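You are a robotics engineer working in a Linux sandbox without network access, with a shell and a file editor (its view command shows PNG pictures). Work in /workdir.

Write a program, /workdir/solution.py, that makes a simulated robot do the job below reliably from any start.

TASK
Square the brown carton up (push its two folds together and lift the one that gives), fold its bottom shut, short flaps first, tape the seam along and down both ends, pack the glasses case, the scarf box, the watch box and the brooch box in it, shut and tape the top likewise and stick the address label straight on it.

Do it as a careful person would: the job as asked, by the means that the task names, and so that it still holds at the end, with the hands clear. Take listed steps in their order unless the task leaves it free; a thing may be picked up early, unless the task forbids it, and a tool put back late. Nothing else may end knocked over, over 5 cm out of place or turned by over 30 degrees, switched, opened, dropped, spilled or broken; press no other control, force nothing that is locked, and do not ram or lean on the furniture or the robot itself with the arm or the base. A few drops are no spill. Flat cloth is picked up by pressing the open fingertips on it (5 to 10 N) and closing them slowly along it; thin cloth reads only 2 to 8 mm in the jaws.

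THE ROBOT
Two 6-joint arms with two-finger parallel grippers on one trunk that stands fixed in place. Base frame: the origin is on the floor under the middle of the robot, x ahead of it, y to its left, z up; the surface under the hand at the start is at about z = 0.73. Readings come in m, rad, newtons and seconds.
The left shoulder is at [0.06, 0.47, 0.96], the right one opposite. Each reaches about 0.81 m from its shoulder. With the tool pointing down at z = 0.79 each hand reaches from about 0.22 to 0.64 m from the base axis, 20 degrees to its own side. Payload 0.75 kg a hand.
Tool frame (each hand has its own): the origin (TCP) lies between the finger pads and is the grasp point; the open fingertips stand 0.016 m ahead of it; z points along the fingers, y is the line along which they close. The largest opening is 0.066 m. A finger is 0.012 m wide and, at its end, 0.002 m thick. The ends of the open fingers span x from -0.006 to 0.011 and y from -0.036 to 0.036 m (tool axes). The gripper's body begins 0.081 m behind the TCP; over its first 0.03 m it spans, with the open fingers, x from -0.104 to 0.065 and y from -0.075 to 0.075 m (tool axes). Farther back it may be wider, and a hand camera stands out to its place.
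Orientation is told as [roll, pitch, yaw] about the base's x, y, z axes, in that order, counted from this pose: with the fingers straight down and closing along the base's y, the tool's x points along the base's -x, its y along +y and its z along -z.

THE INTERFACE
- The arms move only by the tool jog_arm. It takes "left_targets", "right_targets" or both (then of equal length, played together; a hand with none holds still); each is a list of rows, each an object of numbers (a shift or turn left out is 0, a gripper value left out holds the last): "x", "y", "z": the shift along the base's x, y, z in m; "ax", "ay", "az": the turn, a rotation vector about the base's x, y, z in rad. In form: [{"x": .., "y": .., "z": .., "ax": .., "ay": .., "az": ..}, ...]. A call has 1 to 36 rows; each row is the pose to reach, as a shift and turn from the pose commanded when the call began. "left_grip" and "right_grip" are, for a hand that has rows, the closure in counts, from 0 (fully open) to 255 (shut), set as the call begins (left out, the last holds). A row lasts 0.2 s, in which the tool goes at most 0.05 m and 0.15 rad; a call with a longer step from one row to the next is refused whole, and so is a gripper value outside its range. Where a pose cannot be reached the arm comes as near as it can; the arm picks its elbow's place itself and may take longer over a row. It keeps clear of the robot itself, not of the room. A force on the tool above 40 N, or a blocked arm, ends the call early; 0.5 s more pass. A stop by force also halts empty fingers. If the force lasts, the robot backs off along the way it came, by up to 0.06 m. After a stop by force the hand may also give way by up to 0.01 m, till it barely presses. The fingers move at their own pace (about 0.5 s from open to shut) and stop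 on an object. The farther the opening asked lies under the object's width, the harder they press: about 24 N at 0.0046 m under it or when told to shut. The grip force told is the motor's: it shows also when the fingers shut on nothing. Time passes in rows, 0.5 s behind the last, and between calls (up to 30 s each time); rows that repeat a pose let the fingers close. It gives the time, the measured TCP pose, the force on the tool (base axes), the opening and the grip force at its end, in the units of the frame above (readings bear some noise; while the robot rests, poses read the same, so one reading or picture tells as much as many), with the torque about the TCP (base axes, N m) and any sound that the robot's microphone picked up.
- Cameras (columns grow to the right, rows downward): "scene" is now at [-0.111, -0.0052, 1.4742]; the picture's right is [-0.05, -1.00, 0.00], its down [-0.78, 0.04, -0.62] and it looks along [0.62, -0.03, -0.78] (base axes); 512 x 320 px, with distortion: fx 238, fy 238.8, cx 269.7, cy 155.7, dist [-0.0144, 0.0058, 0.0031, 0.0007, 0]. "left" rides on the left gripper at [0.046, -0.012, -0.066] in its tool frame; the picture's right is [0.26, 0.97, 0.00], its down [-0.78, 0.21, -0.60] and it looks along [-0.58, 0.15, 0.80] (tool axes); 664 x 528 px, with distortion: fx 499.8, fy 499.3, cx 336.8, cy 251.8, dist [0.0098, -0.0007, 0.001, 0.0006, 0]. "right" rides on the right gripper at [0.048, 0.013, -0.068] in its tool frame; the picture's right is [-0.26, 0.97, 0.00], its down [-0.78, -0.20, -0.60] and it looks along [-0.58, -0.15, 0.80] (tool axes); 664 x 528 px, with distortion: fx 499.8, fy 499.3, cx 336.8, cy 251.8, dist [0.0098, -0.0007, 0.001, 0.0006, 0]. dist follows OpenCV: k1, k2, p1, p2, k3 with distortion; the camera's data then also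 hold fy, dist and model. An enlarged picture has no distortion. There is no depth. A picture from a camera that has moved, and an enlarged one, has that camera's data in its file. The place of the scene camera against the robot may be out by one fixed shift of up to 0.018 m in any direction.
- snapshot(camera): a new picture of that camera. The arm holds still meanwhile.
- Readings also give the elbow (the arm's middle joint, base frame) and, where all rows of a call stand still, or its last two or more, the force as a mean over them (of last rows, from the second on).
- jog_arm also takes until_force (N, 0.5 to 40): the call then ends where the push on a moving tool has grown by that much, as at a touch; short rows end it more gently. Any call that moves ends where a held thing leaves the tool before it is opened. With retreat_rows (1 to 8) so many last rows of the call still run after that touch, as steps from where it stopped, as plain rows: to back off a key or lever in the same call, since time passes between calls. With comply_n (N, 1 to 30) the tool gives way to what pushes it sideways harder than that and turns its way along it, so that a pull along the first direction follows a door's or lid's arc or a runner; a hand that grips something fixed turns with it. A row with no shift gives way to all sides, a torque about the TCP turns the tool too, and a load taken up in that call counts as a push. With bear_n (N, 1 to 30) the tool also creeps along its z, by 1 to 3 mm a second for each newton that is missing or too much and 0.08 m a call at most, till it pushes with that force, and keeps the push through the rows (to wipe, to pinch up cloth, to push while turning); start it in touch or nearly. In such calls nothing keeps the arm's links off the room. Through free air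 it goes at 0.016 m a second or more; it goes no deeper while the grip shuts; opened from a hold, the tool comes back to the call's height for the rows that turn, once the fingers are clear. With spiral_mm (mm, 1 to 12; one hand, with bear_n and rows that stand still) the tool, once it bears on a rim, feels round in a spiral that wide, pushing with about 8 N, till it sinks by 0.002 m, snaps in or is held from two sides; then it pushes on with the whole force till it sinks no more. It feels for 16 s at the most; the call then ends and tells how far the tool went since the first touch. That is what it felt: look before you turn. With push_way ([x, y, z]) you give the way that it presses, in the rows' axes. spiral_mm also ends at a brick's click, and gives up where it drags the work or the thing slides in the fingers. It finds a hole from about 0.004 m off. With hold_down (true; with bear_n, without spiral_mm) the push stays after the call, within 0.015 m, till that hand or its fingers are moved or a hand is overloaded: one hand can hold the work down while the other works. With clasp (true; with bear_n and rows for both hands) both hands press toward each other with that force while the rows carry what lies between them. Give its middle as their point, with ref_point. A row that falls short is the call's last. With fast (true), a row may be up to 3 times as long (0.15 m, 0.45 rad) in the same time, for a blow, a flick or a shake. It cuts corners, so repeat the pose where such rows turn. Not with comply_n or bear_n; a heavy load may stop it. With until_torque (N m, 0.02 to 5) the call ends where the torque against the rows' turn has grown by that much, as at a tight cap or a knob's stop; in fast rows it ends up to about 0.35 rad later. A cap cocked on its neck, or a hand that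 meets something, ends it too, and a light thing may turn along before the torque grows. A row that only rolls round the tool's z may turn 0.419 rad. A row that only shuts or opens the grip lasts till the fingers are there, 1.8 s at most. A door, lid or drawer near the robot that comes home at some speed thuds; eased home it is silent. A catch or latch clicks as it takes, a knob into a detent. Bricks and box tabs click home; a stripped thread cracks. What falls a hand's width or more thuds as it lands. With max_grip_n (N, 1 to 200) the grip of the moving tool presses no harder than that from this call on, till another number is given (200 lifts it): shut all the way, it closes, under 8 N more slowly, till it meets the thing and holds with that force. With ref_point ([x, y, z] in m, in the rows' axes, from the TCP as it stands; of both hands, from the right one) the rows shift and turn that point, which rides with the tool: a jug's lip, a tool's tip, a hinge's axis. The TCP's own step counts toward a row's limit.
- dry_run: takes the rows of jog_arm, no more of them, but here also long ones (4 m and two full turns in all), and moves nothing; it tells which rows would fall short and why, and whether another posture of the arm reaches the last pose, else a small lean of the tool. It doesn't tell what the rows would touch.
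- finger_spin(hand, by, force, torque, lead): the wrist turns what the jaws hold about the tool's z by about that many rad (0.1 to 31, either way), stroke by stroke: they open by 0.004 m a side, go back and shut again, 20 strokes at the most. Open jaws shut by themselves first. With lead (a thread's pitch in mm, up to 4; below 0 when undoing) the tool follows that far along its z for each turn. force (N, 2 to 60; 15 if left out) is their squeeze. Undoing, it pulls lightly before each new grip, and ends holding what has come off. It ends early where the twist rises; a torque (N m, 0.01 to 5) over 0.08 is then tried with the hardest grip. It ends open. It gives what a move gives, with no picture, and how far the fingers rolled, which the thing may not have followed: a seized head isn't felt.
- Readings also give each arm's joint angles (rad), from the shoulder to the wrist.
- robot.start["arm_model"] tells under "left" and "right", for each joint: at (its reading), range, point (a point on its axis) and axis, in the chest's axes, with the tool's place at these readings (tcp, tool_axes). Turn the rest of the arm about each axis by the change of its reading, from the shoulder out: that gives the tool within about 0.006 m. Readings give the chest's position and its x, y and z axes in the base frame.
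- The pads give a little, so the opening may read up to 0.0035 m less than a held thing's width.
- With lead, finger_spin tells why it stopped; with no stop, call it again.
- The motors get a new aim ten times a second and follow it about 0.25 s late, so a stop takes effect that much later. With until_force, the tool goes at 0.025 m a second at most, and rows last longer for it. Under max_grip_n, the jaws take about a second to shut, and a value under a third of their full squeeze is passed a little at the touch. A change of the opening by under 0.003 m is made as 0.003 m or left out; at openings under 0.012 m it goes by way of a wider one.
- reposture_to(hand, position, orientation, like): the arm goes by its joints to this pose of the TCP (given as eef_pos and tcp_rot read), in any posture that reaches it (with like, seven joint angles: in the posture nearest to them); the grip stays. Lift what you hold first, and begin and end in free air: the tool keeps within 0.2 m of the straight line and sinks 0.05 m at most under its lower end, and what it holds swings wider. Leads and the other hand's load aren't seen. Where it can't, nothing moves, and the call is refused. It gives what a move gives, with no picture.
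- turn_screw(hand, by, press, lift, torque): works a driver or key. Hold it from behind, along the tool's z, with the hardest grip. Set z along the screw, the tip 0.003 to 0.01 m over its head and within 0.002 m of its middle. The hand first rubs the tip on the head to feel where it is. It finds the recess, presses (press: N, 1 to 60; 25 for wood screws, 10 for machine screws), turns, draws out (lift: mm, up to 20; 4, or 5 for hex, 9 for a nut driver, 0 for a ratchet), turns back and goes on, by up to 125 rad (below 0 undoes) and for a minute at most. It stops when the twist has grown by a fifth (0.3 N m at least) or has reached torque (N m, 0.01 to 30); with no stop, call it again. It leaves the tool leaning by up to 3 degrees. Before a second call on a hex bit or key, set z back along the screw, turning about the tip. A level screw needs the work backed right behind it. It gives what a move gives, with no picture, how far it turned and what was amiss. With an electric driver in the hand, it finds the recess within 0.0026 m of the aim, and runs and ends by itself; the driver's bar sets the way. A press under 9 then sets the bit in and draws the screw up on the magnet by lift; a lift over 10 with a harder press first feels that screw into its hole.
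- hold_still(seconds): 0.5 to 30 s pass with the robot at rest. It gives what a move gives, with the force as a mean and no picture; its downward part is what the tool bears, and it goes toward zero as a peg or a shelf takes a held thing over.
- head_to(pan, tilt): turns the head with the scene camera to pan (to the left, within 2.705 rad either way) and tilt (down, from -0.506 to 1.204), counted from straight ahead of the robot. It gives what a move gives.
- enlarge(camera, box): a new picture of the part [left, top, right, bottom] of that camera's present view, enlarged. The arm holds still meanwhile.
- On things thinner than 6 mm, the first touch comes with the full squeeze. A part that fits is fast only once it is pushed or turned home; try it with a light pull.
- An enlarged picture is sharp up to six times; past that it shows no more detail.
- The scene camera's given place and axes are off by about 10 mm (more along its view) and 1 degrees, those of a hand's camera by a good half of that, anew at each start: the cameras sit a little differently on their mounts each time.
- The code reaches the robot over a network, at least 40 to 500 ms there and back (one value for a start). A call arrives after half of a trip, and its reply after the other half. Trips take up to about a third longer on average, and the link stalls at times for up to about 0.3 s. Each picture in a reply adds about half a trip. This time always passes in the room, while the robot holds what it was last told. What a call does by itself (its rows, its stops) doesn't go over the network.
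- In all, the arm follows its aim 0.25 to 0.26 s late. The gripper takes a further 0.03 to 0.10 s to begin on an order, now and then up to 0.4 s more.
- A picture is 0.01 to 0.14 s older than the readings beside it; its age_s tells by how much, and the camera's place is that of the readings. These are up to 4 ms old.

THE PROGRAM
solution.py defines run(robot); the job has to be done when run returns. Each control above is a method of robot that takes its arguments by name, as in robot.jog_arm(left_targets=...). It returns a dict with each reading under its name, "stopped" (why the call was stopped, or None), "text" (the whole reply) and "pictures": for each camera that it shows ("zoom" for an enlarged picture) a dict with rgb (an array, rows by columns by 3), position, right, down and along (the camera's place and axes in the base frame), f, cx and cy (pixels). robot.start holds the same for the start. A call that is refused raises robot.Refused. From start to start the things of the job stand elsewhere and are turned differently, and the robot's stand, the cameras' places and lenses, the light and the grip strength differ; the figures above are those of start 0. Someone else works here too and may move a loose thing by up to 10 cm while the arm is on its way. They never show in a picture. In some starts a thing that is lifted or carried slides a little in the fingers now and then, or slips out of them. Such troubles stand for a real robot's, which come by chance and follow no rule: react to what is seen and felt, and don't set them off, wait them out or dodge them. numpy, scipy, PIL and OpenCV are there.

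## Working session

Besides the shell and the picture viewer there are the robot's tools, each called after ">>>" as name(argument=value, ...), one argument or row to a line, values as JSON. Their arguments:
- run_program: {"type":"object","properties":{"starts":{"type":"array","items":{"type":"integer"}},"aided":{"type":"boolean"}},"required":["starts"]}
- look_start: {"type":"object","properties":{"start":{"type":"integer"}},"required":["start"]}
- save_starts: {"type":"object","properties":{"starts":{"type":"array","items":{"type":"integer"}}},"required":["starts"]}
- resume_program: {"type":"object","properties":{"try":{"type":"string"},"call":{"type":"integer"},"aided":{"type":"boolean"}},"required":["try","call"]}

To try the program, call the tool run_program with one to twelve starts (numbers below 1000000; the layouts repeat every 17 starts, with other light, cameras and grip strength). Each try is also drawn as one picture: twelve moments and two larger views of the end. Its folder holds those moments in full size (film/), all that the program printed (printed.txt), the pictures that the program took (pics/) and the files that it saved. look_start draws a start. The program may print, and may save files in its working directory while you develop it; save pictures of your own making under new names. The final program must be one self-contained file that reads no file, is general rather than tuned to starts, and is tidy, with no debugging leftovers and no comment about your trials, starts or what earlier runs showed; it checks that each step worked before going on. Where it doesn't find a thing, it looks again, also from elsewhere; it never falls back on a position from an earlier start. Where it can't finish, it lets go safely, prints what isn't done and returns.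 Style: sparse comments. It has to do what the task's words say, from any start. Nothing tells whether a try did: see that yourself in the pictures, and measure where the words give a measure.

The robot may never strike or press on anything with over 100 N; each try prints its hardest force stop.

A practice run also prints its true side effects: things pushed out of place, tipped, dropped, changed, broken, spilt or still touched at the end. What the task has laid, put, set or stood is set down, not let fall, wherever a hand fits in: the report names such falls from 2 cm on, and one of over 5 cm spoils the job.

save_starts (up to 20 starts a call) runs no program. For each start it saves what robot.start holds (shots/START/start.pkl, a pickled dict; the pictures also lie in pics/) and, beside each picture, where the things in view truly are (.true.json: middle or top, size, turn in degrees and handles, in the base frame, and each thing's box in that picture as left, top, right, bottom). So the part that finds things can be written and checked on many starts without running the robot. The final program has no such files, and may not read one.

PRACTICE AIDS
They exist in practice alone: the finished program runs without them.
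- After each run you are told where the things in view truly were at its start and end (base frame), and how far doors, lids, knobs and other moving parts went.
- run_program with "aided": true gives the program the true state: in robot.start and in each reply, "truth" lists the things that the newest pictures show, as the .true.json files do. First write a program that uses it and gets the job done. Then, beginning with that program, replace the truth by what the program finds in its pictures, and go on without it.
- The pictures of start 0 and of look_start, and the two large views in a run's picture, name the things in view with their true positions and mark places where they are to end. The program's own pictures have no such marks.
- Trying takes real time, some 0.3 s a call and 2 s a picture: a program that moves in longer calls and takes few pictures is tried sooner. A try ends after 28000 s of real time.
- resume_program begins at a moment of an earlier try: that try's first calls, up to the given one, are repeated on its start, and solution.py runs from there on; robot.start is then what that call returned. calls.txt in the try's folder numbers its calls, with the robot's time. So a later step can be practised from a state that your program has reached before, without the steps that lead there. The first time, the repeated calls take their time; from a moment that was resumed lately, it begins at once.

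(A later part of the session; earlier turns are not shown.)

```bash
cd /workdir && cat src/10_geometry.py src/20_rig.py
```

```text
"""Squares, folds, tapes, packs and labels a carton with two arms."""
import contextlib
import itertools

import cv2
import numpy as np
from scipy.optimize import least_squares
from scipy.spatial.transform import Rotation

HANDS = ("left", "right")
SIDE = {"left": 1, "right": -1}
TABLE = 0.73
FULL = 0.066
X, Y, Z = np.eye(3)
DOWN = np.diag([-1.0, 1.0, -1.0])
rad = np.radians


class Failed(Exception):
    """A step did not work and trying again has not helped."""


def vec(*a):
    return np.array(a[0] if len(a) == 1 else a, float)


def norm(v):
    return float(np.linalg.norm(v))


def unit(v):
    return vec(v) / norm(v)


def wrap(a, period=2 * np.pi):
    return (a + period / 2) % period - period / 2


def heading(a):
    return vec(np.cos(a), np.sin(a), 0)


def bearing(v):
    return float(np.arctan2(v[1], v[0]))


def turn(v):
    return Rotation.from_rotvec(v).as_matrix()


def rotvec(R):
    return Rotation.from_matrix(R).as_rotvec()


def spin(axis, a):
    """Rotation matrices about base axis 0, 1 or 2."""
    a = np.asarray(a, float)
    R = np.zeros(a.shape + (3, 3))
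    i, j = (axis + 1) % 3, (axis + 2) % 3
    R[..., axis, axis] = 1
    R[..., i, i] = R[..., j, j] = np.cos(a)
    R[..., j, i] = np.sin(a)
    R[..., i, j] = -np.sin(a)
    return R


def rx(a):
    return spin(0, a)


def ry(a):
    return spin(1, a)


def rz(a):
    return spin(2, a)


def facing(z, x):
    """Tool axes with the fingers along z and the tool's x as near x as can be."""
    z = unit(z)
    x = unit(x - z * (x @ z))
    return np.c_[x, np.cross(z, x), z]


def slanted(way, degrees):
    """Downward, leaning by so many degrees toward a level way."""
    return unit(way) * np.sin(rad(degrees)) - Z * np.cos(rad(degrees))


def tip_at(point, R):
    return point - 0.016 * R[:, 2], R


def between(a, b, t):
    return a[0] + (b[0] - a[0]) * t, turn(rotvec(b[1] @ a[1].T) * t) @ a[1]


# Arm kinematics

LOWER = vec(-3.0, -1.8, 0.035, -2.92, 0.15, -2.92)
UPPER = vec(3.0, 1.2217, 3.106, 2.92, 2.199, 2.92)
STIFFNESS = vec(62, 220, 200, 20, 40, 15)
SAG = vec(0, 0.035, 0.03, 0.07, 0.035, 0)
FRICTION = vec(2.4, 0, 4.4, 3.3, 4.3, 3) / 1000
LOAD_FRICTION = vec(0, 0.027, 0.0086, 0, 0, 0)
UPPER_ARM = vec(0.0595, 0, 0.3)


def shoulder(hand):
    return vec(0.06, 0.47 * SIDE[hand], 0.96)


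def chain(hand, q):
    """TCP, tool axes, elbow and wrist for one or many sets of joint angles."""
    q, s = np.asarray(q), -SIDE[hand]
    R = rz(s * q[..., 0]) @ ry(q[..., 1])
    elbow = shoulder(hand) + R @ UPPER_ARM
    R = R @ ry(q[..., 2])
    wrist = elbow + 0.3 * R[..., 2]
    R = R @ rz(s * q[..., 3]) @ ry(q[..., 4]) @ rz(s * q[..., 5])
    return wrist + 0.2 * R[..., 2], R, elbow, wrist


def forward(hand, q):
    return chain(hand, q)[:2]


def inverse(hand, p, R):
    """Joint angles for a pose; the arm is stretched toward one that is too far."""
    w = p - 0.2 * R[:, 2] - shoulder(hand)
    link, kink = norm(UPPER_ARM), np.arctan2(UPPER_ARM[0], UPPER_ARM[2])
    bend = np.arccos(np.clip((w @ w - link ** 2 - 0.09) / (0.6 * link), -1, 1))
    lean = np.arctan2(norm(w[:2]), w[2]) - np.arctan2(0.3 * np.sin(bend), link + 0.3 * np.cos(bend))
    M = (rz(bearing(w)) @ ry(lean + bend)).T @ R
    s = -SIDE[hand]
    return vec(s * bearing(w), lean - kink, bend + kink, s * np.arctan2(M[1, 2], M[0, 2]),
               np.arccos(np.clip(M[2, 2], -1, 1)), s * np.arctan2(M[2, 1], -M[2, 0]))


def slack(hand, pose):
    """How far, in rad, the nearest joint is from its end or the arm from being stretched."""
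    q = inverse(hand, *pose)
    return min((q - LOWER).min(), (UPPER - q).min(), (q[2] - 0.33) / 2)


def levers(hand, q, local):
    """How a point on the tool moves with each joint."""
    p, R = forward(hand, q + np.eye(7, 6) * 1e-5)
    points = p + R @ local
    return (points[:6] - points[6]) / 1e-5


def pressing(hand, pose, force, point):
    """The pose to command so that the soft arm, held at this pose, exerts this force at a point."""
    q = inverse(hand, *pose)
    return forward(hand, q + levers(hand, q, pose[1].T @ (point - pose[0])) @ force / STIFFNESS)


# Clearance: the arm is a set of balls, the room a set of upright boxes

HAND_BALLS = vec([(0, s * y, z, r) for s in (-1, 1) for y, z, r in
                  ((0.028, 0.006, 0.012), (0.034, -0.02, 0.018), (0.04, -0.05, 0.026), (0.05, -0.1, 0.03))]
                 + [(0, 0, -0.1, 0.035), (-0.05, 0, -0.1, 0.03), (-0.08, 0, -0.1, 0.028),
                    (0.046, 0, -0.072, 0.024), (0, 0, -0.15, 0.042), (0, 0, -0.2, 0.042)])


def balls(hand, q, load=()):
    p, R, elbow, wrist = chain(hand, np.atleast_2d(q))
    local = np.vstack([HAND_BALLS, *load])
    t = np.linspace(0, 0.85, 6)[:, None]
    centres = np.concatenate([p[:, None] + np.einsum("nij,kj->nki", R, local[:, :3]),
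                              elbow[:, None] + t * (wrist - elbow)[:, None]], 1)
    return centres, np.r_[local[:, 3], np.full(len(t), 0.04)]


def block(centre, yaw, half_x, half_y, top):
    return vec(centre[0], centre[1], yaw, half_x, half_y, top)


def gap_to_blocks(centres, radii, blocks):
    b = vec(blocks)
    d = centres[..., None, :2] - b[:, :2]
    c, s = np.cos(b[:, 2]), np.sin(b[:, 2])
    out = np.stack([abs(d[..., 0] * c + d[..., 1] * s) - b[:, 3], abs(d[..., 1] * c - d[..., 0] * s) - b[:, 4],
                    centres[..., None, 2] - b[:, 5]])
    gap = np.linalg.norm(np.maximum(out, 0), axis=0) + np.minimum(out.max(0), 0)
    return (gap.min(-1) - radii).min(-1)


def hand_points(opening):
    """The hand in finer detail than its balls."""
    fingers = [(x, s * (opening / 2 + 0.001 + min(0.46 * d, 0.026)), 0.016 - d, 0.001) for d in (0, 0.012, 0.025, 0.04, 0.055, 0.065)
               for x in (-0.41 * d, 0.004, 0.009 + 0.2 * d + 0.007 * (d > 0.06)) for s in (-1, 1)]
    body = [(x, y, -0.082, 0.01) for x in (-0.012, 0.012) for y in np.linspace(-0.066, 0.066, 5)]
    return np.vstack([fingers, body, (0.054, 0, -0.085, 0.02), (-0.05, 0, -0.11, 0.025), (-0.085, 0, -0.105, 0.024), HAND_BALLS[-2:]])


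def clearance(hand, pose, blocks, points=hand_points(FULL)):
    centres, radii = balls(hand, inverse(hand, *pose))
    centres = np.vstack([pose[0] + points[:, :3] @ pose[1].T, centres[0, len(HAND_BALLS):]])
    return gap_to_blocks(centres, np.r_[points[:, 3], radii[len(HAND_BALLS):]], blocks)


def gap_between(a, b):
    d = np.linalg.norm(a[0][:, :, None] - b[0][:, None], axis=-1) - a[1][:, None] - b[1]
    return d.min((1, 2))


def joint_line(points, step):
    out = [points[0][None]]
        n = int(abs(b - a).max() / step) + 1
        out.append(a + (b - a) * np.arange(1, n + 1)[:, None] / n)
    return np.vstack(out)


# Cameras

class View:
    """A picture with the place and axes (right, down, along) of its camera."""

    shares, weight = None, 1.0

    def __init__(self, picture):
        self.rgb = np.ascontiguousarray(picture["rgb"], np.uint8)
        self.place = vec(picture["position"])
        u, _, v = np.linalg.svd(np.c_[picture["right"], picture["down"], picture["along"]])
        self.axes = u @ v
        self.focal = vec(picture["f"], picture.get("fy", picture["f"]))
        self.middle = vec(picture["cx"], picture["cy"])
        self.dist = vec(picture.get("dist", np.zeros(5)))

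    def pixel(self, points):
        d = (np.asarray(points, float) - self.place) @ self.axes
        x, y = np.moveaxis(np.clip(d[..., :2] / np.maximum(d[..., 2:], 1e-3), -2, 2), -1, 0)
        k1, k2, p1, p2, k3 = self.dist
        r = x * x + y * y
        g = 1 + k1 * r + k2 * r ** 2 + k3 * r ** 3
        bent = [x * g + 2 * p1 * x * y + p2 * (r + 2 * x * x), y * g + 2 * p2 * x * y + p1 * (r + 2 * y * y)]
        return np.stack(bent, -1) * self.focal + self.middle

    def sees(self, points, margin=2):
        uv = self.pixel(points)
        return ((uv > margin) & (uv < vec(self.rgb.shape[1::-1]) - 1 - margin)).all(-1)

    def sample(self, grid, image=None):
        uv = self.pixel(grid).astype(np.float32)
        return cv2.remap(self.rgb if image is None else image, uv[..., 0], uv[..., 1], cv2.INTER_LINEAR)


def plane(origin, down, right, rows, cols):
    return origin + np.arange(rows)[:, None, None] * down + np.arange(cols)[:, None] * right


# Motion

ROOM = {"table": block((0, 0), 0, 3, 3, TABLE), "platform": block((-0.81, 0), 0, 1, 1, 0.85),
        "mast": block((-1, 0), 0, 1, 0.25, 2),
        "left base": block((0.06, 0.47), 0, 0.06, 0.06, 0.98), "right base": block((0.06, -0.47), 0, 0.06, 0.06, 0.98)}
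PARK = {"left": (vec(0.32, 0.5, 1.02), DOWN), "right": (vec(0.3, -0.64, 1.02), DOWN)}


class Rig:
    """Moves the arms in true coordinates and takes pictures with corrected cameras."""

    def __init__(self, robot):
        self.robot, self.now = robot, robot.start
        self.offset = {h: np.zeros(6) for h in HANDS}
        self.askew = {c: np.zeros(6) for c in HANDS + ("scene",)}
        self.sent = {h: self.reading(h) for h in HANDS}
        self.aim = dict(self.sent)
        self.trim = {h: np.zeros(6) for h in HANDS}
        self.drift = {h: np.zeros(6) for h in HANDS}
        self.weight = {h: (0.0, np.zeros(3)) for h in HANDS}
        self.unsure = set(HANDS)
        self.load = {h: () for h in HANDS}
        self.blocks = dict(ROOM, unseen=block((0, 0), 0, 3, 3, 0.82), back=block((1.66, 0), 0, 1, 3, 0.98))
        self.mount, self.overview, self.table_tint, self.things = {}, None, {}, {}
        self.rise, self.edge, self.rips, self.gun = np.zeros(3), 0.2, 0, None
        for h in HANDS:
            view, (p, R) = View(robot.start["pictures"][h]), self.reading(h)
            self.mount[h] = R.T @ (view.place - p), R.T @ view.axes

    def reading(self, hand):
        return vec(self.now[hand + "_eef_pos"]), Rotation.from_euler("xyz", self.now[hand + "_tcp_rot"]).as_matrix() @ DOWN

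    def joints(self, hand):
        return np.delete(vec(self.now[hand + "_joint angles"]), 2) + self.offset[hand]

    def pose(self, hand):
        p, R = forward(hand, self.joints(hand))
        return p + self.rise, R

    def tip(self, hand):
        p, R = self.pose(hand)
        return p + 0.016 * R[:, 2]

    def width(self, hand):
        return self.now[hand + "_gripper_width"]

    def allowance(self, hand, q):
        """What the joints must be told beyond their aim, for their offsets, sag and friction."""
        lift = levers(hand, q, vec(-0.02, 0, -0.1))[:, 2]
        newtons, point = self.weight[hand]
        return (SAG * lift + newtons * levers(hand, q, point)[:, 2] / STIFFNESS + self.trim[hand] - self.offset[hand]
                + (FRICTION + LOAD_FRICTION * abs(lift)) * self.drift[hand])

    def adopt(self, hand):
        """Takes the read pose as the commanded one."""
        self.sent[hand], self.aim[hand] = self.reading(hand), self.pose(hand)
        self.trim[hand], self.drift[hand] = np.zeros(6), np.zeros(6)

    def follow(self, ways, speed=0.03, swing=0.12, rest=0, grips=None, **options):
        """Leads the hands through equally long lists of poses. Tells why they stopped early, if they did."""
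        def split(starts, ends, length, angle):
            n = 1 + int(max(max(norm(b[0] - a[0]) / length, norm(rotvec(b[1] @ a[1].T)) / angle) for a, b in zip(starts, ends)))
            return [[between(a, b, (i + 1) / n) for a, b in zip(starts, ends)] for i in range(n)]

        def told(hand, pose):
            q = inverse(hand, *pose)
            if slack(hand, pose) < -0.1:
                raise Failed(f"the {hand} hand cannot reach {pose[0].round(2)}")
            self.drift[hand] = np.clip(self.drift[hand] + (q - inverse(hand, *self.aim[hand])) / 0.003, -1, 1)
            self.aim[hand] = pose
            p, R = forward(hand, q + self.allowance(hand, q))
            return p - self.rise, R

        steps = [[self.sent[h] for h in ways]]
        for poses in zip(*ways.values()):
            for step in split([self.aim[h] for h in ways], poses, speed, swing):
                steps += split(steps[-1], [told(h, pose) for h, pose in zip(ways, step)], 0.0495, 0.149)
        rows = dict(zip(ways, map(list, zip(*steps))))
        rows = {h: r[1:] + r[-1:] * rest for h, r in rows.items()}
        for h, opening in (grips or {}).items():
            options[h + "_grip"] = int(round(255 * (1 - np.clip(opening / 0.066, 0, 1))))
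        while any(rows.values()):
            n = min(next((i for i, (_, R) in enumerate(r) if i == 36 or norm(rotvec(R @ self.sent[h][1].T)) > 2.8), len(r))
                    for h, r in rows.items())
            for h, r in rows.items():
                p0, R0 = self.sent[h]
                options[h + "_targets"] = [dict(zip(("x", "y", "z", "ax", "ay", "az"), np.r_[p - p0, rotvec(R @ R0.T)].tolist()))
                                           for p, R in r[:n]]
            self.now = self.robot.jog_arm(**options)
            self.rips += sum(line.count("rip") for line in self.now["text"].splitlines() if line.startswith("heard"))
            why = self.now["stopped"] or ("out of reach" if "out of reach" in self.now["text"] else None)
            if why:
                for h in ways:
                    self.adopt(h)
                    self.unsure.add(h)
                if "until_force" not in options:
                    raise Failed(why)
                return why
            for h, r in rows.items():
                self.sent[h], rows[h] = r[n - 1], r[n:]
        return None

    def lead(self, steps, **options):
        return self.follow({h: [step[h] for step in steps] for h in HANDS}, **options)

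    def line(self, hand, *poses, grip=None, **options):
        return self.follow({hand: poses}, grips=None if grip is None else {hand: grip}, **options)

    def shift(self, hand, by, **options):
        return self.line(hand, (self.aim[hand][0] + by, self.aim[hand][1]), **options)

    def grip(self, hand, opening, rest=3, **options):
        self.line(hand, self.aim[hand], grip=opening, rest=rest, **options)
        return self.width(hand)

    def settle(self, *hands, within=0.002):
        """Takes out what is left between the aimed and the reached pose."""
        for _ in range(3):
            off = [h for h in hands if norm(self.aim[h][0] - self.pose(h)[0]) > within
                   or norm(rotvec(self.aim[h][1] @ self.pose(h)[1].T)) > 12 * within]
            if not off:
                return
            for h in off:
                miss = inverse(h, *self.aim[h]) - inverse(h, *self.pose(h))
                self.trim[h] = np.clip(self.trim[h] + miss, -0.05, 0.05)
                self.drift[h] = np.clip(self.drift[h] + miss / 0.003, -1, 1)
            self.follow({h: [self.aim[h]] for h in off}, rest=1)

    def resync(self, hand):
        """After a stop the commanded pose is not known exactly, so it is set anew."""
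        told = self.reading(hand)
        try:
            self.now = self.robot.reposture_to(hand=hand, position=told[0].tolist(), orientation=list(self.now[hand + "_tcp_rot"]),
                                               like=list(self.now[hand + "_joint angles"]))
        except self.robot.Refused:
            return
        self.adopt(hand)
        self.sent[hand] = told
        self.unsure.discard(hand)

    def route(self, hand, goal, beside):
        other = HANDS[1 - HANDS.index(hand)]
        still = balls(other, beside, self.load[other])
        start = inverse(hand, *self.aim[hand])

        def gaps(q):
            moving = balls(hand, q, self.load[hand])
            return np.minimum(gap_to_blocks(*moving, list(self.blocks.values())), gap_between(moving, still))

        ends, rng = gaps(vec(start, goal)) - 0.004, np.random.default_rng(0)
        if gap_between(balls(hand, goal, self.load[hand]), still)[0] < -0.01:
            return None
        up = vec(0, -0.25, 0, 0, 0, 0)
        tries = [[start + up * a, goal + up * b] for a, b in ((0, 0), (0, 1), (1, 0), (1, 1), (2, 1), (1, 2), (2, 2))]
        for spread in np.linspace(0.1, 0.9, 500):
            tries.append([start + (goal - start) * t + up + rng.normal(0, spread, 6) for t in (0.25, 0.75)])
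        for vias in tries:
            q = joint_line([start, *[v if norm(v - e) == 0 else np.clip(v, LOWER + 0.12, UPPER - 0.12)
                                     for v, e in zip(vias, (start, goal))], goal], 0.035)
            need = np.minimum(np.minimum(ends[0] + 0.08 * abs(q - start).max(1), ends[1] + 0.08 * abs(q - goal).max(1)), 0.02)
            if q[:, 2].min() > min(0.33, start[2], goal[2]) - 0.01 and (gaps(q) > need).all():
                return q
        return None

    def travel(self, goals, pace=1.0, grips=None, **options):
        """Brings hands to poses through free air, by their joints."""
        for h in self.unsure & set(goals):
            self.resync(h)
        for order in (list(goals), list(goals)[::-1])[:len(goals)]:
            at, routes = {h: inverse(h, *self.aim[h]) for h in HANDS}, {}
            for h in order:
                at[h] = inverse(h, *goals[h])
                routes[h] = self.route(h, at[h], at[HANDS[1 - HANDS.index(h)]])
                self.trim[h] = np.zeros(6)
            if all(q is not None for q in routes.values()):
                break
        else:
            raise Failed("no free way for the " + " and ".join(goals) + " arm")
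        n, timed = 1, {}
        for h, q in routes.items():
            p, R = forward(h, q)
            cost = np.max([np.linalg.norm(np.diff(p, axis=0), axis=1) / 0.04, abs(np.diff(q, axis=0)).max(1) / 0.17,
                           Rotation.from_matrix(R[1:] @ R[:-1].transpose(0, 2, 1)).magnitude() / 0.13], 0)
            timed[h] = np.r_[0, np.cumsum(cost + 1e-9)] / pace
            n = max(n, int(timed[h][-1]) + 1)
        rows = {h: np.c_[tuple(np.interp(np.linspace(0, t[-1], n + 1)[1:], t, c) for c in routes[h].T)] for h, t in timed.items()}
        together = len(rows) == 1 or gap_between(*[balls(h, rows[h], self.load[h]) for h in HANDS]).min() > 0.02
        for group in [list(rows)] if together else [[h] for h in rows]:
            why = self.follow({h: list(zip(*forward(h, rows[h]))) for h in group}, speed=0.05, swing=0.15, rest=1,
                              grips={h: g for h, g in (grips or {}).items() if h in group}, **options)
            if why:
                return why
        return None

    def go(self, hand, pose, grip=None, **options):
        return self.travel({hand: pose}, grips=None if grip is None else {hand: grip}, **options)

    def park(self, *hands):
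        away = {h: PARK[h] for h in hands if norm(self.aim[h][0] - PARK[h][0]) > 0.03}
        if away:
            self.travel(away)

    def withdraw(self, *hands):
        """Eases off, lets go and backs the hands away along their fingers and upward, as far as they easily can."""
        for h in hands:
            self.resync(h)
            self.load[h], self.weight[h] = (), (0.0, np.zeros(3))
        for h in hands:
            p, R = self.aim[h]
            away = max(((p - R[:, 2] * back + Z * up, R) for back, up in ((0.04, 0.05), (0.07, 0), (0, 0.06), (0.03, 0))),
                       key=lambda pose: min(slack(h, pose), 0.02))
            with contextlib.suppress(Failed):
                self.grip(h, min(self.width(h) + 0.012, FULL), max_grip_n=200)
                self.line(h, away, speed=0.015)
        self.park(*hands)

    def others(self, *names):
        return [b for name, b in self.blocks.items() if name not in names]

    def camera(self, name, given, offset=None, askew=None):
        """Where a camera truly is. Given is its told place and axes or, on a hand, the arm's read joints."""
        e = self.askew[name] if askew is None else askew
        if name == "scene":
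            return given[0] + e[:3] + self.rise, turn(e[3:]) @ given[1]
        p, R = forward(name, given + (self.offset[name] if offset is None else offset))
        return p + R @ (self.mount[name][0] + e[:3]) + self.rise, R @ turn(e[3:]) @ self.mount[name][1]

    def corrected(self, name, picture):
        view = View(picture)
        view.name, view.given = name, (view.place, view.axes)
        if name != "scene":
            R = view.axes @ self.mount[name][1].T
            view.given = inverse(name, view.place - R @ self.mount[name][0], R)
        view.place, view.axes = self.camera(name, view.given)
        return view

    def look(self, name):
        return self.corrected(name, self.robot.snapshot(camera=name)["pictures"][name])

    def zoom(self, point, times):
        """An enlarged picture of the scene camera round a point."""
        if self.overview is None:
            self.overview = self.look("scene")
        size = vec(self.overview.rgb.shape[1::-1])
        half = size / times / 2
        uv = np.clip(self.overview.pixel(point), half, size - 1 - half)
        reply = self.robot.enlarge(camera="scene", box=[int(v) for v in np.r_[uv - half, uv + half]])
        return self.corrected("scene", reply["pictures"]["zoom"])

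    def glances(self, point, times, free=()):
        """Ever wider pictures of a place, then with the free hands out of the way, then from these hands."""
        yield self.zoom(point, times)
        yield self.zoom(point, times * 0.65)
        if free:
            self.park(*free)
            yield self.zoom(point, times * 0.8)
            yield self.zoom(point, 1.8)
        for hand in free:
            view = self.peer(hand, point, [point + vec(dx, SIDE[hand] * dy, up) for dx, dy, up in
                                           ((0, 0.15, 0.33), (-0.1, 0.25, 0.3), (-0.15, 0, 0.3))])
            self.park(hand)
            if view:
                yield view

    def search(self, what, spot, point, times, free=()):
        for view in self.glances(point, times, free):
            found = spot(view)
            if found:
                return found
        raise Failed(f"the {what} is not seen as it should be")

    def peer(self, hand, target, places):
        """A picture of a point from the first of these camera places that the hand can take."""
        for place in places:
            poses = [(place - R @ self.mount[hand][0], R) for R in (facing(target - place, heading(a) + 0.01 * Z) @ self.mount[hand][1].T
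                                                                    for a in np.linspace(0, 2 * np.pi, 24, endpoint=False))]
            poses.sort(key=lambda pose: abs(inverse(hand, *pose)[5]) * 0.05 - min(slack(hand, pose), 0.25))
            for pose in poses[:12]:
                if slack(hand, pose) > 0.05 and gap_to_blocks(*balls(hand, inverse(hand, *pose)), list(self.blocks.values()))[0] > 0.02:
                    self.go(hand, pose)
                    return self.look(hand)
        return None
```

```bash
cd /workdir && cat src/30_calibration.py src/40_seeing.py
```

```text
# Calibration: joint offsets and camera mounts from what all three cameras see of the table

SURVEY = {"left": vec((0.11, -0.28, 2.42, 1.01, 1.16, -0.3), (1.33, 0.92, 0.89, -1.2, 1.72, -1.37),
                      (1.33, -0.1, 2.16, -1.02, 1.24, -0.49), (1.03, 0.3, 1.93, -1.6, 0.4, -0.43),
                      (0.45, 0.44, 1.44, 0.97, 0.75, 2.37), (1.12, 0.69, 0.96, 0.1, 1.03, 1.13)),
          "right": vec((0.27, 0.72, 1.27, 1.14, 1.66, 0.23), (0.22, -0.51, 2.61, 1.64, 0.7, 0.59),
                       (-0.1, 0.04, 1.79, 0.41, 1.62, -0.64), (0.82, 0.27, 1.62, -0.2, 0.86, -1.31),
                       (1.17, 0.93, 0.92, -1.23, 1.67, -1.93), (1.38, 0.33, 1.81, -1.51, 0.72, -2.12))}


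def survey(rig, shift):
    rig.now = rig.robot.head_to(pan=-0.15, tilt=0.87)
    rig.park(*HANDS)
    views = [rig.zoom(vec(0.48, y, TABLE), 3.3) for y in (0.12, -0.33)]
    for hand in HANDS:
        for q in SURVEY[hand]:
            rig.go(hand, forward(hand, q - shift * vec(0, 1, 0, 0, 0, 0)), grip=FULL)
            views.append(rig.look(hand))
        rig.park(hand)
    return views


def landmarks(view):
    """Spots of a picture, found in its view from above: their rays in camera axes, places and descriptors."""
    grid = plane(vec(0.8, 0.45, 0.745), -X * 0.001, -Y * 0.001, 600, 1100)
    grey = view.sample(grid, cv2.cvtColor(view.rgb, cv2.COLOR_RGB2GRAY))
    usable = view.sees(grid, 6) & (np.linalg.norm(grid - view.place, axis=-1) < view.focal[0] * 0.0016)
    grey = np.clip(grey * (150 / max(np.median(grey[usable]), 20)), 0, 255).astype(np.uint8)
    usable = cv2.erode(usable.astype(np.uint8), np.ones((11, 11), np.uint8))
    sift = cv2.SIFT_create(900, contrastThreshold=0.008)
    spots = {k.pt: k for k in sift.detect(grey, usable) if k.size < 22}
    for k in spots.values():
        k.angle = 0
    spots, looks = sift.compute(grey, list(spots.values()))
    if not spots:
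        return np.zeros((0, 3)), np.zeros((0, 3)), np.zeros((0, 128))
    uv = vec([k.pt for k in spots]) - 0.25
    places = grid[0, 0] - 0.001 * (uv[:, 1:] * X + uv[:, :1] * Y)
    rays = (places - view.place) @ view.axes
    return rays / np.linalg.norm(rays, axis=1)[:, None], places, np.sqrt(looks / looks.sum(1)[:, None])


def match_views(views):
    """Pairs of rays that may show the same spot, as view numbers and rays."""
    found = [landmarks(v) for v in views]
    pairs = []
    for i, (rays_a, places_a, looks_a) in enumerate(found):
        for j, (rays_b, places_b, looks_b) in enumerate(found[:i]):
            if min(len(rays_a), len(rays_b)) < 3 or views[i].name == views[j].name == "scene":
                continue
            d = np.sqrt(np.maximum(2 - 2 * looks_a @ looks_b.T, 0))
            d[np.linalg.norm(places_a[:, None, :2] - places_b[:, :2], axis=-1) > 0.09] = 0.7
            best, two = d.argmin(1), np.partition(d, 1, axis=1)
            for a in np.flatnonzero((two[:, 0] < 0.75 * two[:, 1]) & (two[:, 0] < 0.42) & (d.argmin(0)[best] == np.arange(len(best)))):
                pairs.append(((i, a), (j, best[a])))
    return found, pairs


def calibrate(rig, views):
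    """Fits the offsets. Gives the places of the spots that agree."""
    found, pairs = match_views(views)
    spread = np.r_[[0.015, 0.012, 0.012, 0.04, 0.03, 0.06] * 2, ([0.005] * 3 + [0.01] * 3) * 2, [0.015] * 3, [0.02] * 3]

    def unpack(x):
        x = (x * spread).reshape(5, 6)
        return dict(zip(HANDS, x[:2])), dict(zip(HANDS + ("scene",), x[2:]))

    def misses(x, track, view, ray):
        offset, askew = unpack(x)
        cameras = [rig.camera(v.name, v.given, offset.get(v.name), askew[v.name]) for v in views]
        origin = vec([c[0] for c in cameras])[view]
        way = np.einsum("nij,nj->ni", vec([c[1] for c in cameras])[view], ray)
        across = np.eye(3) - way[:, :, None] * way[:, None]
        lhs, rhs = np.tile(np.diag([0, 0, 1e-4]), (track.max() + 1, 1, 1)), np.tile(1e-4 * 0.75 * Z, (track.max() + 1, 1))
        np.add.at(lhs, track, across)
        np.add.at(rhs, track, np.einsum("nij,nj->ni", across, origin))
        points = np.linalg.solve(lhs, rhs[..., None])[track, :, 0]
        return np.einsum("nij,nj->ni", across, points - origin), points

    def listed(tracks):
        rows = [(t, i, found[i][0][a]) for t, spots in enumerate(tracks) for i, a in spots]
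        return [np.array(column) for column in zip(*rows)]

    def agreeing(tracks, x, limit, band):
        data = listed(tracks)
        miss, points = misses(x, *data)
        bad = set(data[0][(np.linalg.norm(miss, axis=1) > limit) | (abs(points[:, 2] - 0.775) > band)])
        return [t for k, t in enumerate(tracks) if k not in bad]

    def fit(tracks, x, scale):
        data = listed(tracks)

        def residuals(x):
            miss = misses(x, *data)[0] / scale
            size = (miss ** 2).sum(1, keepdims=True) + 1e-12
            return np.r_[(miss * np.sqrt(np.log1p(size) / size)).ravel() * 0.5, x]
        return least_squares(residuals, x, max_nfev=12).x

    x = np.zeros(len(spread))
    for limit, band, scale in ((0.02, 0.12, 0.004), (0.006, 0.08, 0.0015), (0.002, 0.07, 0.0007)):
        kept = agreeing(pairs, x, limit, band) if pairs else []
        if len(kept) < 60:
            return None
        x = fit(kept, x, scale)
    group = {}
    for a, b in agreeing(pairs, x, 0.001, 0.065):
        joined = group.get(a, {a}) | group.get(b, {b})
        group.update(dict.fromkeys(joined, joined))
    tracks = agreeing([sorted(t) for t in {frozenset(t) for t in group.values()}], x, 0.003, 0.065)
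    x = fit(tracks, x, 0.0006)
    rig.offset, rig.askew = unpack(x)
    realign(rig, views)
    return misses(x, *listed(tracks))[1]


def realign(rig, views):
    for h in HANDS:
        rig.aim[h] = rig.pose(h)
    for view in views + [rig.overview]:
        view.place, view.axes = rig.camera(view.name, view.given)


def level(rig, views, spots, tops):
    """Raises the frame so that the spots on these blocks' tops are as high as they should be."""
    errors = []
    for top in tops:
        local = (spots - vec(top[0], top[1], top[5])) @ rz(top[2])
        errors += list(local[(abs(local) < (top[3], top[4], 0.012)).all(1), 2])
    if len(errors) > 20:
        rig.rise = -Z * np.median(errors)
        realign(rig, views)


# Seeing: a thing is a set of convex parts, and it is where their outline covers most of its colour

# log(red / green) and log(blue / green), counted from those of the table
TINTS = {"table": (0, 0), "carton": (0.1, -0.12), "tape": (0.31, -0.68), "red": (0.9, 0.1), "white": (-0.13, 0.21),
         "glasses case": (-0.86, 0.18), "scarf box": (0.02, -0.69), "watch box": (-0.36, 0.61), "brooch box": (0.19, 0.28)}


def tint(rgb):
    r, g, b = np.moveaxis(np.log(rgb.astype(np.float32) + 4), -1, 0)
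    return np.stack([r - g, b - g, np.maximum(np.maximum(r, g), b)], -1)


def table_tint(views):
    """The table is the palest of the large warm areas."""
    grid = plane(vec(0.3, -0.6, TABLE), X * 0.006, Y * 0.006, 65, 170)
    t = np.vstack([tint(v.sample(grid)[v.sees(grid)]) for v in views])
    t = t[(abs(t[:, 0] - 0.18) < 0.2) & (abs(t[:, 0] - t[:, 1] - 0.5) < 0.3) & (t[:, 2] > 4.3)]
    warmth = t[:, 0] - t[:, 1]
    mode = np.percentile(warmth, 25)
    for _ in range(6):
        near = abs(warmth - mode) < 0.07
        mode = np.median(warmth[near])
    return np.median(t[near], 0)


def evidence(rig, view, colours, against=None):
    """For each pixel: 1 for these colours, -1 for those against them and 0 for the rest, the robot and the floor."""
    if view.shares is None:
        t = tint(cv2.GaussianBlur(view.rgb, (0, 0), 0.7)) - rig.table_tint[view.name]
        d = np.linalg.norm(t[:, :, None, :2] - vec(list(TINTS.values())).astype(np.float32), axis=-1)
        shares = np.exp((d.min(-1, keepdims=True) - d) / 0.04)
        shares /= shares.sum(-1, keepdims=True)
        # Grain and shade leave this mix of the two tints alone, so it tells card from table.
        card = 0.5 + 0.5 * np.tanh((cv2.GaussianBlur(t[..., 0] + 0.45 * t[..., 1], (0, 0), 1) - 0.023) / 0.011)
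        shares[..., :2] = shares[..., :2].sum(-1, keepdims=True) * np.dstack([1 - card, card])
        grey = (d[..., list(TINTS).index("white")] < 0.25) & (t[..., 2] < -0.6)
        dark = cv2.dilate((grey | (t[..., 2] < -1.5)).astype(np.uint8), np.ones((3, 3), np.uint8))
        view.shares = dict(zip(TINTS, np.moveaxis(shares * (1 - dark[..., None]), -1, 0)))
        for pale in ("table", "white"):
            view.shares[pale] *= np.clip((t[..., 2] + 0.8) / 0.25, 0, 1)
    against = [c for c in TINTS if c not in colours] if against is None else against
    found = sum(view.shares[c] for c in colours) - sum(view.shares[c] for c in against)
    if "carton" in colours:
        x = np.linspace(rig.edge + 0.002, rig.edge - 0.15, 2)
        found[outline(view, [vec([(a, b, TABLE) for a in x for b in (-0.7, 0.4)])]) > 0] = 0
    return found.astype(np.float32)


def outline(view, parts):
    mask = np.zeros(view.rgb.shape[:2], np.uint8)
    uv = np.round(view.pixel(np.vstack(parts)) * 16).astype(np.int32)
    for points in np.split(uv, np.cumsum([len(p) for p in parts])[:-1]):
        cv2.fillConvexPoly(mask, cv2.convexHull(points), 1, shift=4)
    return mask


def fit(layers, start, spread, rounds=18, stay=0.0):
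    """Layers are (view, evidence, shape). Gives the shapes' parameters that cover most evidence."""
    def worth(x):
        parts = {shape: shape(x) for _, _, shape in layers}
        total = 0.0
        for view, found, shape in layers:
            total += cv2.sumElems(cv2.copyTo(found, outline(view, parts[shape])))[0] * view.weight
        return total - stay * (((x - start) / spread) ** 2).sum()

    start, spread, rng = vec(start), vec(spread), np.random.default_rng(0)
    mean, scatter = start, np.eye(len(start))
    weights = np.log(12.5 / np.arange(1, 13)) / np.log(12.5 / np.arange(1, 13)).sum()
    for _ in range(rounds):
        steps = rng.standard_normal((20 + len(start), len(start))) @ np.linalg.cholesky(scatter).T
        steps = np.vstack([steps, -steps])
        best = steps[np.argsort([-worth(mean + s * spread) for s in steps])[:12]]
        mean, scatter = mean + weights @ best * spread, 0.35 * scatter + 0.65 * (best.T * weights) @ best
    return mean


def likeness(view, found, parts):
    """How well an outline and the evidence agree, from 0 to 1, and which share of the outline is in view."""
    inside = outline(view, parts)
    reach = 2 * int(np.sqrt(inside.sum()) * 0.08 + 2) + 1
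    ring = cv2.dilate(inside, np.ones((reach, reach), np.uint8)) > inside
    hit, miss, spill = found[inside > 0].clip(0).sum(), -found[inside > 0].clip(None, 0).sum(), found[ring].clip(0).sum()
    return hit / (hit + miss + spill + 1), (hit + miss) / (inside.sum() + 1) * view.sees(np.vstack(parts), 0).mean()


def edge_match(view, found, parts):
    """Which share of an outline has the colour just inside and not just outside, and which share of it can be judged."""
    pixels = view.focal[0] / norm(np.vstack(parts).mean(0) - view.place)
    inside = outline(view, parts)
    depth = (cv2.distanceTransform(inside, cv2.DIST_L2, 3) - cv2.distanceTransform(1 - inside, cv2.DIST_L2, 3)) / pixels
    votes = (found * np.sign(depth))[(abs(depth) > 0.003) & (abs(depth) < 0.012)]
    return votes.clip(0).sum() / (abs(votes).sum() + 1), abs(votes).sum() / (len(votes) + 1) * view.sees(np.vstack(parts), 0).mean()


def patches(view, found, height, least):
    """The middles, at this height, of the patches of a colour that are at least so many square metres large."""
    mask = cv2.morphologyEx((found > 0.3).astype(np.uint8), cv2.MORPH_OPEN, np.ones((3, 3), np.uint8))
    _, _, stats, middles = cv2.connectedComponentsWithStats(mask)
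    out = []
    for area, uv in sorted(zip(stats[1:, 4], middles[1:].tolist()), reverse=True):
        ray = view.axes @ np.r_[(uv - view.middle) / view.focal, 1]
        depth = (height - view.place[2]) / ray[2]
        if depth > 0 and area * (depth / view.focal[0]) ** 2 > least:
            out.append(view.place + ray * depth)
    return out


def prism(corners, *offsets):
    return np.vstack([vec(corners) + o for o in offsets])


def slab(middle, yaw, length, width, low, high):
    corners = [middle[:2] + (heading(yaw) * a * length + heading(yaw + np.pi / 2) * b * width)[:2] / 2 for a in (-1, 1) for b in (-1, 1)]
    return prism(np.c_[corners, np.zeros(4)], Z * low, Z * high)


def table_edge(rig, view):
    """How near the table comes, as far as it is seen."""
    grid = plane(vec(0.15, -0.55, TABLE), X * 0.002, Y * 0.01, 130, 100)
    bright = tint(view.rgb)[..., 2] - rig.table_tint[view.name][2] > -0.45
    bare = view.sample(grid, evidence(rig, view, ["table"]) * bright) > 0.3
    share = (bare & view.sees(grid)).sum(1) / np.maximum(view.sees(grid).sum(1), 1)
    return 0.15 + 0.002 * np.argmax(share > 0.3)
```

```bash
cd /workdir && cat src/45_things.py
```

```text
# The things of the job

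LONG, SHORT, WALL, FLAP, BOARD = 0.24, 0.17, 0.101, 0.085, 0.0035
SIZES = {"glasses case": (0.145, 0.05, 0.036), "scarf box": (0.125, 0.052, 0.03),
         "watch box": (0.066, 0.054, 0.04), "brooch box": (0.05, 0.05, 0.028), "address label": (0.114, 0.076, 0.075)}
ITEMS = list(SIZES)[:4]
CARTON = "carton", "flaps"
FLAT, SQUARE = rad(2), rad(90)
CORNERS = vec([(a, b, c) for a in (-1, 1) for b in (-1, 1) for c in (-1, 1)])
RING = vec([heading(a) for a in np.arange(24) * np.pi / 12])


def rounded(half, radius):
    return np.vstack([CORNERS * (half - radius * cut) for cut in (*(1 - np.eye(3)), *(0.3 + 0.7 * np.eye(3)))])


class Sleeve:
    """The carton lying on its front wall: that wall's middle, the bearing of its left fold and how far it is opened."""

    name = "carton"

    def __init__(self, middle, yaw, angle):
        self.middle, self.yaw, self.angle = vec(middle[0], middle[1], TABLE), yaw, angle
        self.left, self.axis = heading(yaw), heading(yaw - np.pi / 2)
        self.rise = SHORT * (Z * np.sin(angle) - self.left * np.cos(angle))
        self.centre = self.middle + self.rise / 2 + Z * BOARD

    def parts(self):
        low = [self.middle + self.left * s * (LONG / 2 + BOARD * np.sin(self.angle)) for s in (-1, 1)]
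        return [prism(low + [p + self.rise + Z * 2 * BOARD for p in low], *[self.axis * s * (WALL / 2 + FLAP) for s in (-1, 1)])]

    def blocks(self):
        half = (LONG + abs(self.rise @ self.left)) / 2 + BOARD
        return dict.fromkeys(CARTON, block(self.centre, self.yaw, half, WALL / 2 + FLAP, TABLE + self.rise[2] + 2 * BOARD))

    def skin(self):
        """Points on its end walls and along its upper ridge."""
        return vec([self.middle + self.left * a * LONG / 2 + self.rise * t + self.axis * s * (WALL / 2 + FLAP) + Z * BOARD
                    for s in np.linspace(-1, 1, 10) for a, t in [(a, t) for a in (-1, 1) for t in (0, 0.2, 0.4, 0.7, 1)] + [(0, 0), (0, 1)]])


class Box:
    """The carton standing with an end up: middle, bearing of its long side and height of its rim.

    Its flaps, ahead, left, behind and right, are bent inward by so many degrees."""

    name = "carton"

    def __init__(self, middle, yaw, rim, flaps=(0, 0, 0, 0)):
        self.middle, self.yaw, self.rim, self.flaps = vec(middle[0], middle[1], 0), yaw, rim, vec(flaps)
        self.along, self.across = heading(yaw), heading(yaw + np.pi / 2)

    def at(self, along, across, up=0.0):
        return self.middle + self.along * along + self.across * across + Z * (self.rim + up)

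    def near_yaw(self, yaw):
        halves = int(round((yaw - self.yaw) / np.pi))
        return Box(self.middle, self.yaw + halves * np.pi, self.rim, np.roll(self.flaps, 2 * halves))

    def bent(self, short, long):
        return Box(self.middle, self.yaw, self.rim, (short, long, short, long))

    def parts(self):
        parts = [slab(self.middle, self.yaw, LONG + 2 * BOARD, SHORT + 2 * BOARD, TABLE, self.rim)]
        for k, a in enumerate(rad(self.flaps)):
            out, side = heading(self.yaw + k * np.pi / 2), heading(self.yaw + (k + 1) * np.pi / 2)
            depth, width = ((LONG, SHORT), (SHORT, LONG))[k % 2]
            hinge = self.at(0, 0, 0.004 * (k % 2 - 1)) + out * depth / 2
            edge = prism([hinge + side * s * (width / 2 - 0.002) for s in (-1, 1)], 0, BOARD * (out * np.cos(a) + Z * np.sin(a)))
            parts.append(prism(edge, 0, FLAP * (Z * np.cos(a) - out * np.sin(a))))
        return parts

    def blocks(self):
        a = rad(self.flaps)
        tops, out = FLAP * np.cos(np.clip(a, -1, np.pi / 2)) + 0.005, FLAP * np.sin(np.clip(-a, 0, 1)) + 0.005
        return {"carton": block(self.middle, self.yaw, LONG / 2 + out[::2].max(), SHORT / 2 + 0.005, self.rim + tops.max()),
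                "flaps": block(self.middle, self.yaw, LONG / 2 + 0.005, SHORT / 2 + out[1::2].max(), self.rim + tops[1::2].max())}


class Item:
    """A thing that lies on the table with its long side along yaw; for the label, on its feeder."""

    def __init__(self, name, middle, yaw, size=None):
        self.name, self.middle, self.yaw, self.size = name, vec(middle[0], middle[1], TABLE), yaw, size or SIZES[name]
        self.length, self.width, self.height = self.size
        self.period = np.pi / 2 if self.length == self.width else np.pi

    def moved(self, middle, yaw):
        return Item(self.name, middle, yaw, self.size)

    def skin(self):
        spots = vec([(u * self.length / 2, v * self.width / 2, 0.01) for u in np.linspace(-1, 1, 9) for v in (-1, 0, 1)])
        return self.middle + spots @ rz(self.yaw).T

    def parts(self, grow=0.0):
        half = vec(self.length, self.width, self.height * (self.name in ITEMS)) / 2 + grow
        points = rounded(half, 0.012) if self.name == "glasses case" else CORNERS * half
        return [self.middle + Z * (self.height - half[2] + grow) + points @ rz(self.yaw).T]

    def block(self, grow=0.0):
        return block(self.middle, self.yaw, self.length / 2 + grow, self.width / 2 + grow, TABLE + self.height + grow)

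    def blocks(self):
        if self.name in ITEMS:
            return {self.name: self.block()}
        return {self.name: self.block(0.004), "feeder": block(self.middle + heading(self.yaw) * 0.026, self.yaw, 0.06, 0.06, TABLE + self.height)}


# The tape gun's axes: u from handle to roller, v toward the roll, w along the roller; its origin is in the roller.

ROLLER = 0.0125
GUN_ROLL = prism(vec(-0.106, 0.061, 0) + 0.052 * RING, Z * 0.0245, -Z * 0.0245)
GUN_ROLLER = prism(ROLLER * RING[::2], Z * 0.024, -Z * 0.024)
GUN_HUB = vec(-0.106, 0.061, 0.024) + 0.0365 * RING
GUN_HANDLE = vec(-0.231, 0.037, 0) + rounded(vec(0.064, 0.011, 0.016), 0.004)


class Gun:
    """The tape gun lying on its side."""

    name = "tape gun"

    def __init__(self, origin, yaw):
        self.origin, self.yaw = vec(origin[0], origin[1], TABLE + 0.029), yaw
        self.middle = self.origin + rz(yaw) @ vec(-0.17, 0.045, 0)

    def parts(self, *which):
        return [self.origin + p @ rz(self.yaw).T for p in which or (GUN_ROLL, GUN_HANDLE)]

    def blocks(self):
        return {name: block(self.origin + rz(self.yaw) @ vec(u, v, 0), self.yaw + a, du, dv, TABLE + top) for name, u, v, a, du, dv, top in
                (("roll", -0.106, 0.061, 0, 0.053, 0.036, 0.058), ("roll's sides", -0.106, 0.061, 0, 0.036, 0.053, 0.058),
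                 ("nose", -0.03, 0.022, -0.5, 0.05, 0.022, 0.058), ("handle", -0.231, 0.037, 0, 0.064, 0.012, 0.046))}


def carton_evidence(rig, view):
    return evidence(rig, view, ["carton"], ["table", "white"])


def spot_sleeve(rig, view, angles):
    """Fits the lying carton, flat or beginning at these angles, and takes the best fit."""
    def build(x):
        return Sleeve(x, x[2], max(x[3], FLAT) if angle > FLAT else FLAT)

    found, best, score = carton_evidence(rig, view), None, 0.84
    for angle in angles:
        for p in patches(view, found, TABLE + SHORT / 2 * np.sin(angle), 0.015)[:1]:
            sleeve = build(fit([(view, found, lambda x: build(x).parts())],
                               (p[0], p[1] + SHORT / 2 * np.cos(angle), np.pi / 2, angle), (0.02, 0.02, 0.25, 0.25), 26))
            match, seen = edge_match(view, found, sleeve.parts())
            if match > score and seen > 0.3:
                best, score = sleeve, match + 0.01
        if score > 0.975:
            break
    return best


def spot_box(rig, views, guess, free):
    """Fits the carton's place and the free flaps, first near the guess and then farther off."""
    def build(x):
        flaps = guess.flaps.copy()
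        flaps[free] = x[3:]
        return Box(x, x[2], guess.rim, flaps)

    def shape(x):
        return build(x).parts()

    layers = [(view, carton_evidence(rig, view), shape) for view in views]
    x = np.r_[guess.middle[:2], guess.yaw, guess.flaps[free]]
    for reach in (0.008, 0.03, 0.008):
        x = fit(layers, x, np.r_[reach, reach, reach * 6, np.full(len(free), 8)], 18 + 2 * len(free), stay=8)
        if min(edge_match(*layers[0][:2], shape(x)) - vec(0.83, 0.3)) > 0:
            return build(x)
    return None


def item_evidence(rig, view, name):
    """The item's colour, with the print on it filled in."""
    if name in ITEMS:
        found = evidence(rig, view, [name], ["table", "carton", "white"])
    else:
        bright = tint(view.rgb)[..., 2] > rig.table_tint[view.name][2] - 0.25
        found = np.where((evidence(rig, view, ["white"]) > 0) & bright, 1, -1).astype(np.float32)
    size = 2 * int(0.004 * view.focal[0] / (view.place[2] - TABLE)) + 3
    own = (found > 0.3).astype(np.uint8)
    return np.where(cv2.morphologyEx(own, cv2.MORPH_CLOSE, np.ones((size, size), np.uint8)) > own, np.float32(1), found)


def fit_item(view, found, guess, reach=0.005, stay=0.0):
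    """The item, how well it fits and how much of it is seen, and by how much its size seems off."""
    def shape(x):
        return guess.moved(x, x[2]).parts(x[3])

    x = fit([(view, found, shape)], (*guess.middle[:2], guess.yaw, 0), (reach, reach, 24 * reach, 0.001), stay=stay)
    return guess.moved(x, x[2]), likeness(view, found, shape(x)), abs(x[3])


def spot_item(rig, view, name):
    """Finds the best fit among the patches of the item's colour; failing a good one, also for the item on its side."""
    found, (length, width, height) = item_evidence(rig, view, name), SIZES[name]
    best, score = None, 0.8
    for size in [(length, width, height), (length, height, width)][:1 + (name in ITEMS)]:
        for p in patches(view, found, TABLE + size[2] * (0.7 if name in ITEMS else 1), length * width * 0.3)[:6]:
            guess = max((Item(name, p, a, size) for a in np.arange(-8, 8) * np.pi / 16),
                        key=lambda i: (found * outline(view, i.parts())).sum())
            item, (alike, seen), misfit = fit_item(view, found, guess)
            middle = outline(view, [slab(item.middle, item.yaw, 0.02, 0.02, TABLE + size[2], TABLE + size[2])]) > 0
            solid = name != "glasses case" or (middle.any() and found[middle].mean() > 0.7)
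            if solid and seen > 0.6 and misfit < 0.003 and alike - 20 * misfit > score:
                best, score = item.moved(item.middle, wrap(item.yaw, np.pi)), alike - 20 * misfit
        if score > 0.91:
            break
        score += 0.03
    return best


def gun_layers(rig, view, place):
    return [(view, evidence(rig, view, ["red", "tape"]), lambda x: place(x, GUN_ROLL, GUN_HANDLE)),
            (view, evidence(rig, view, ["red"]), lambda x: place(x, GUN_HUB, GUN_HANDLE))]


def spot_gun(rig, view, guess=None):
    def build(x):
        return Gun(x[:2] + (rz(x[2]) @ vec(0.17, -0.045, 0))[:2], x[2])

    layers = gun_layers(rig, view, lambda x, *which: build(x).parts(*which))
    if guess:
        starts = [(*guess.middle[:2], guess.yaw)]
    else:
        reds = patches(view, layers[1][1], TABLE + 0.045, 0.001)[:4]
        starts = [(*(a + b)[:2] / 2, bearing(a - b) - 0.19) for a in reds for b in reds if 0.08 < norm(a - b) < 0.17]
    for start in starts:
        x = fit(layers, start, (0.006, 0.006, 0.06))
        if min(min(likeness(v, found, shape(x)) - vec(0.8, 0.3)) for v, found, shape in layers) > 0:
            return build(x)
    return None


def spot_clutter(rig, view, known):
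    """Blocks round whatever else is on the table: low things, and the upright leaflets at the back."""
    rest = 1 - cv2.dilate(outline(view, known), np.ones((7, 7), np.uint8))
    bare = evidence(rig, view, ["table", "carton"]) > 0.2
    grid = plane(vec(rig.edge + 0.02, -0.56, TABLE + 0.008), X * 0.004, Y * 0.004, int((0.95 - rig.edge) / 0.004), 280)
    taken = (view.sample(grid, (rest * ~bare).astype(np.uint8)) > 0) & view.sees(grid)
    taken = cv2.morphologyEx(taken.astype(np.uint8), cv2.MORPH_OPEN, np.ones((3, 3), np.uint8))
    blocks = {}
    for k, contour in enumerate(cv2.findContours(taken, cv2.RETR_EXTERNAL, cv2.CHAIN_APPROX_SIMPLE)[0]):
        (col, row), (width, depth), angle = cv2.minAreaRect(contour)
        tall = contour[:, 0, 1].max() == len(taken) - 1
        if width * depth > 60:
            blocks[f"clutter {k}"] = block(grid[0, 0] + 0.004 * vec(row, col, 0), -rad(angle), depth * 0.002, width * 0.002,
                                           TABLE + (0.26 if tall else 0.028))
    return blocks


def keep(rig, thing):
    rig.blocks.update(thing.blocks())
    rig.things[thing.name] = thing
    return thing


def find_sleeve(rig, point, angles, free=()):
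    return keep(rig, rig.search("carton", lambda view: spot_sleeve(rig, view, angles), point, 2.6, free))


def find_box(rig, guess, flaps=(), free=()):
    return keep(rig, rig.search("carton", lambda view: spot_box(rig, [view], guess, list(flaps)), guess.at(0, 0, -0.03), 2.4, free))


def find_item(rig, name, point=vec(0.43, 0.13, TABLE), free=()):
    rough = rig.search(name, lambda view: spot_item(rig, view, name), point, 3, free)
    return keep(rig, spot_item(rig, rig.zoom(rough.middle + Z * rough.height, 6), name) or rough)


def find_gun(rig, point=vec(0.45, -0.55, TABLE), free=()):
    return keep(rig, rig.search("tape gun", lambda view: spot_gun(rig, view), point, 3.2, free))


def review_items(rig):
    """Brings the places of the items that still lie on the table up to date, as far as they are in view."""
    view = rig.zoom(vec(0.45, 0.1, TABLE), 2.8)
    for name in set(ITEMS) & set(rig.things):
        keep(rig, spot_item(rig, view, name) or rig.things[name])


def apart(a, b):
    """How far a thing's outline has moved."""
    return norm(a.middle - b.middle) + 0.08 * abs(wrap(a.yaw - b.yaw, np.pi))


def approach(thing, hover, find, within=0.006):
    """Brings the hands over a thing and looks again, until it is still where they are."""
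    hover(thing)
    for _ in range(4):
        before, thing = thing, find(thing)
        hover(thing)
        if apart(before, thing) < within:
            return thing
    raise Failed("the thing does not stay where it is seen")


def take_stock(rig):
    """Calibrates the arms and cameras, and finds everything on the table."""
    views, spots = [], None
    for shift in (0, 0.12):
        views += survey(rig, shift)
        spots = calibrate(rig, views)
        if spots is not None:
            break
    else:
        raise Failed("the cameras do not agree on what they see")
    rig.table_tint = {name: table_tint([v for v in views if v.name == name]) for name in rig.askew}
    view = rig.zoom(vec(0.45, -0.02, TABLE), 1.7)
    rig.edge = table_edge(rig, view)
    sleeve = find_sleeve(rig, vec(0.43, -0.22, TABLE), (FLAT, SQUARE), HANDS)
    things = [rig.search(name, lambda v: spot_item(rig, v, name), vec(0.45, 0.13, TABLE), 2.8, HANDS) for name in SIZES]
    logo = block(sleeve.middle - sleeve.left * SHORT, sleeve.yaw, 0.075, 0.03, TABLE + 0.0135)
    level(rig, views + [view], spots, [logo] + [t.block() for t in things])
    things = [keep(rig, t) for t in things] + [find_sleeve(rig, sleeve.centre, (FLAT, SQUARE), HANDS), find_gun(rig, free=HANDS)]
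    feeder = rig.blocks["feeder"]
    known = [p for t in things for p in t.parts()] + [slab(feeder, feeder[2], 0.125, 0.125, TABLE, feeder[5])]
    rig.blocks.update(spot_clutter(rig, view, known))
    del rig.blocks["unseen"], rig.blocks["back"]
```

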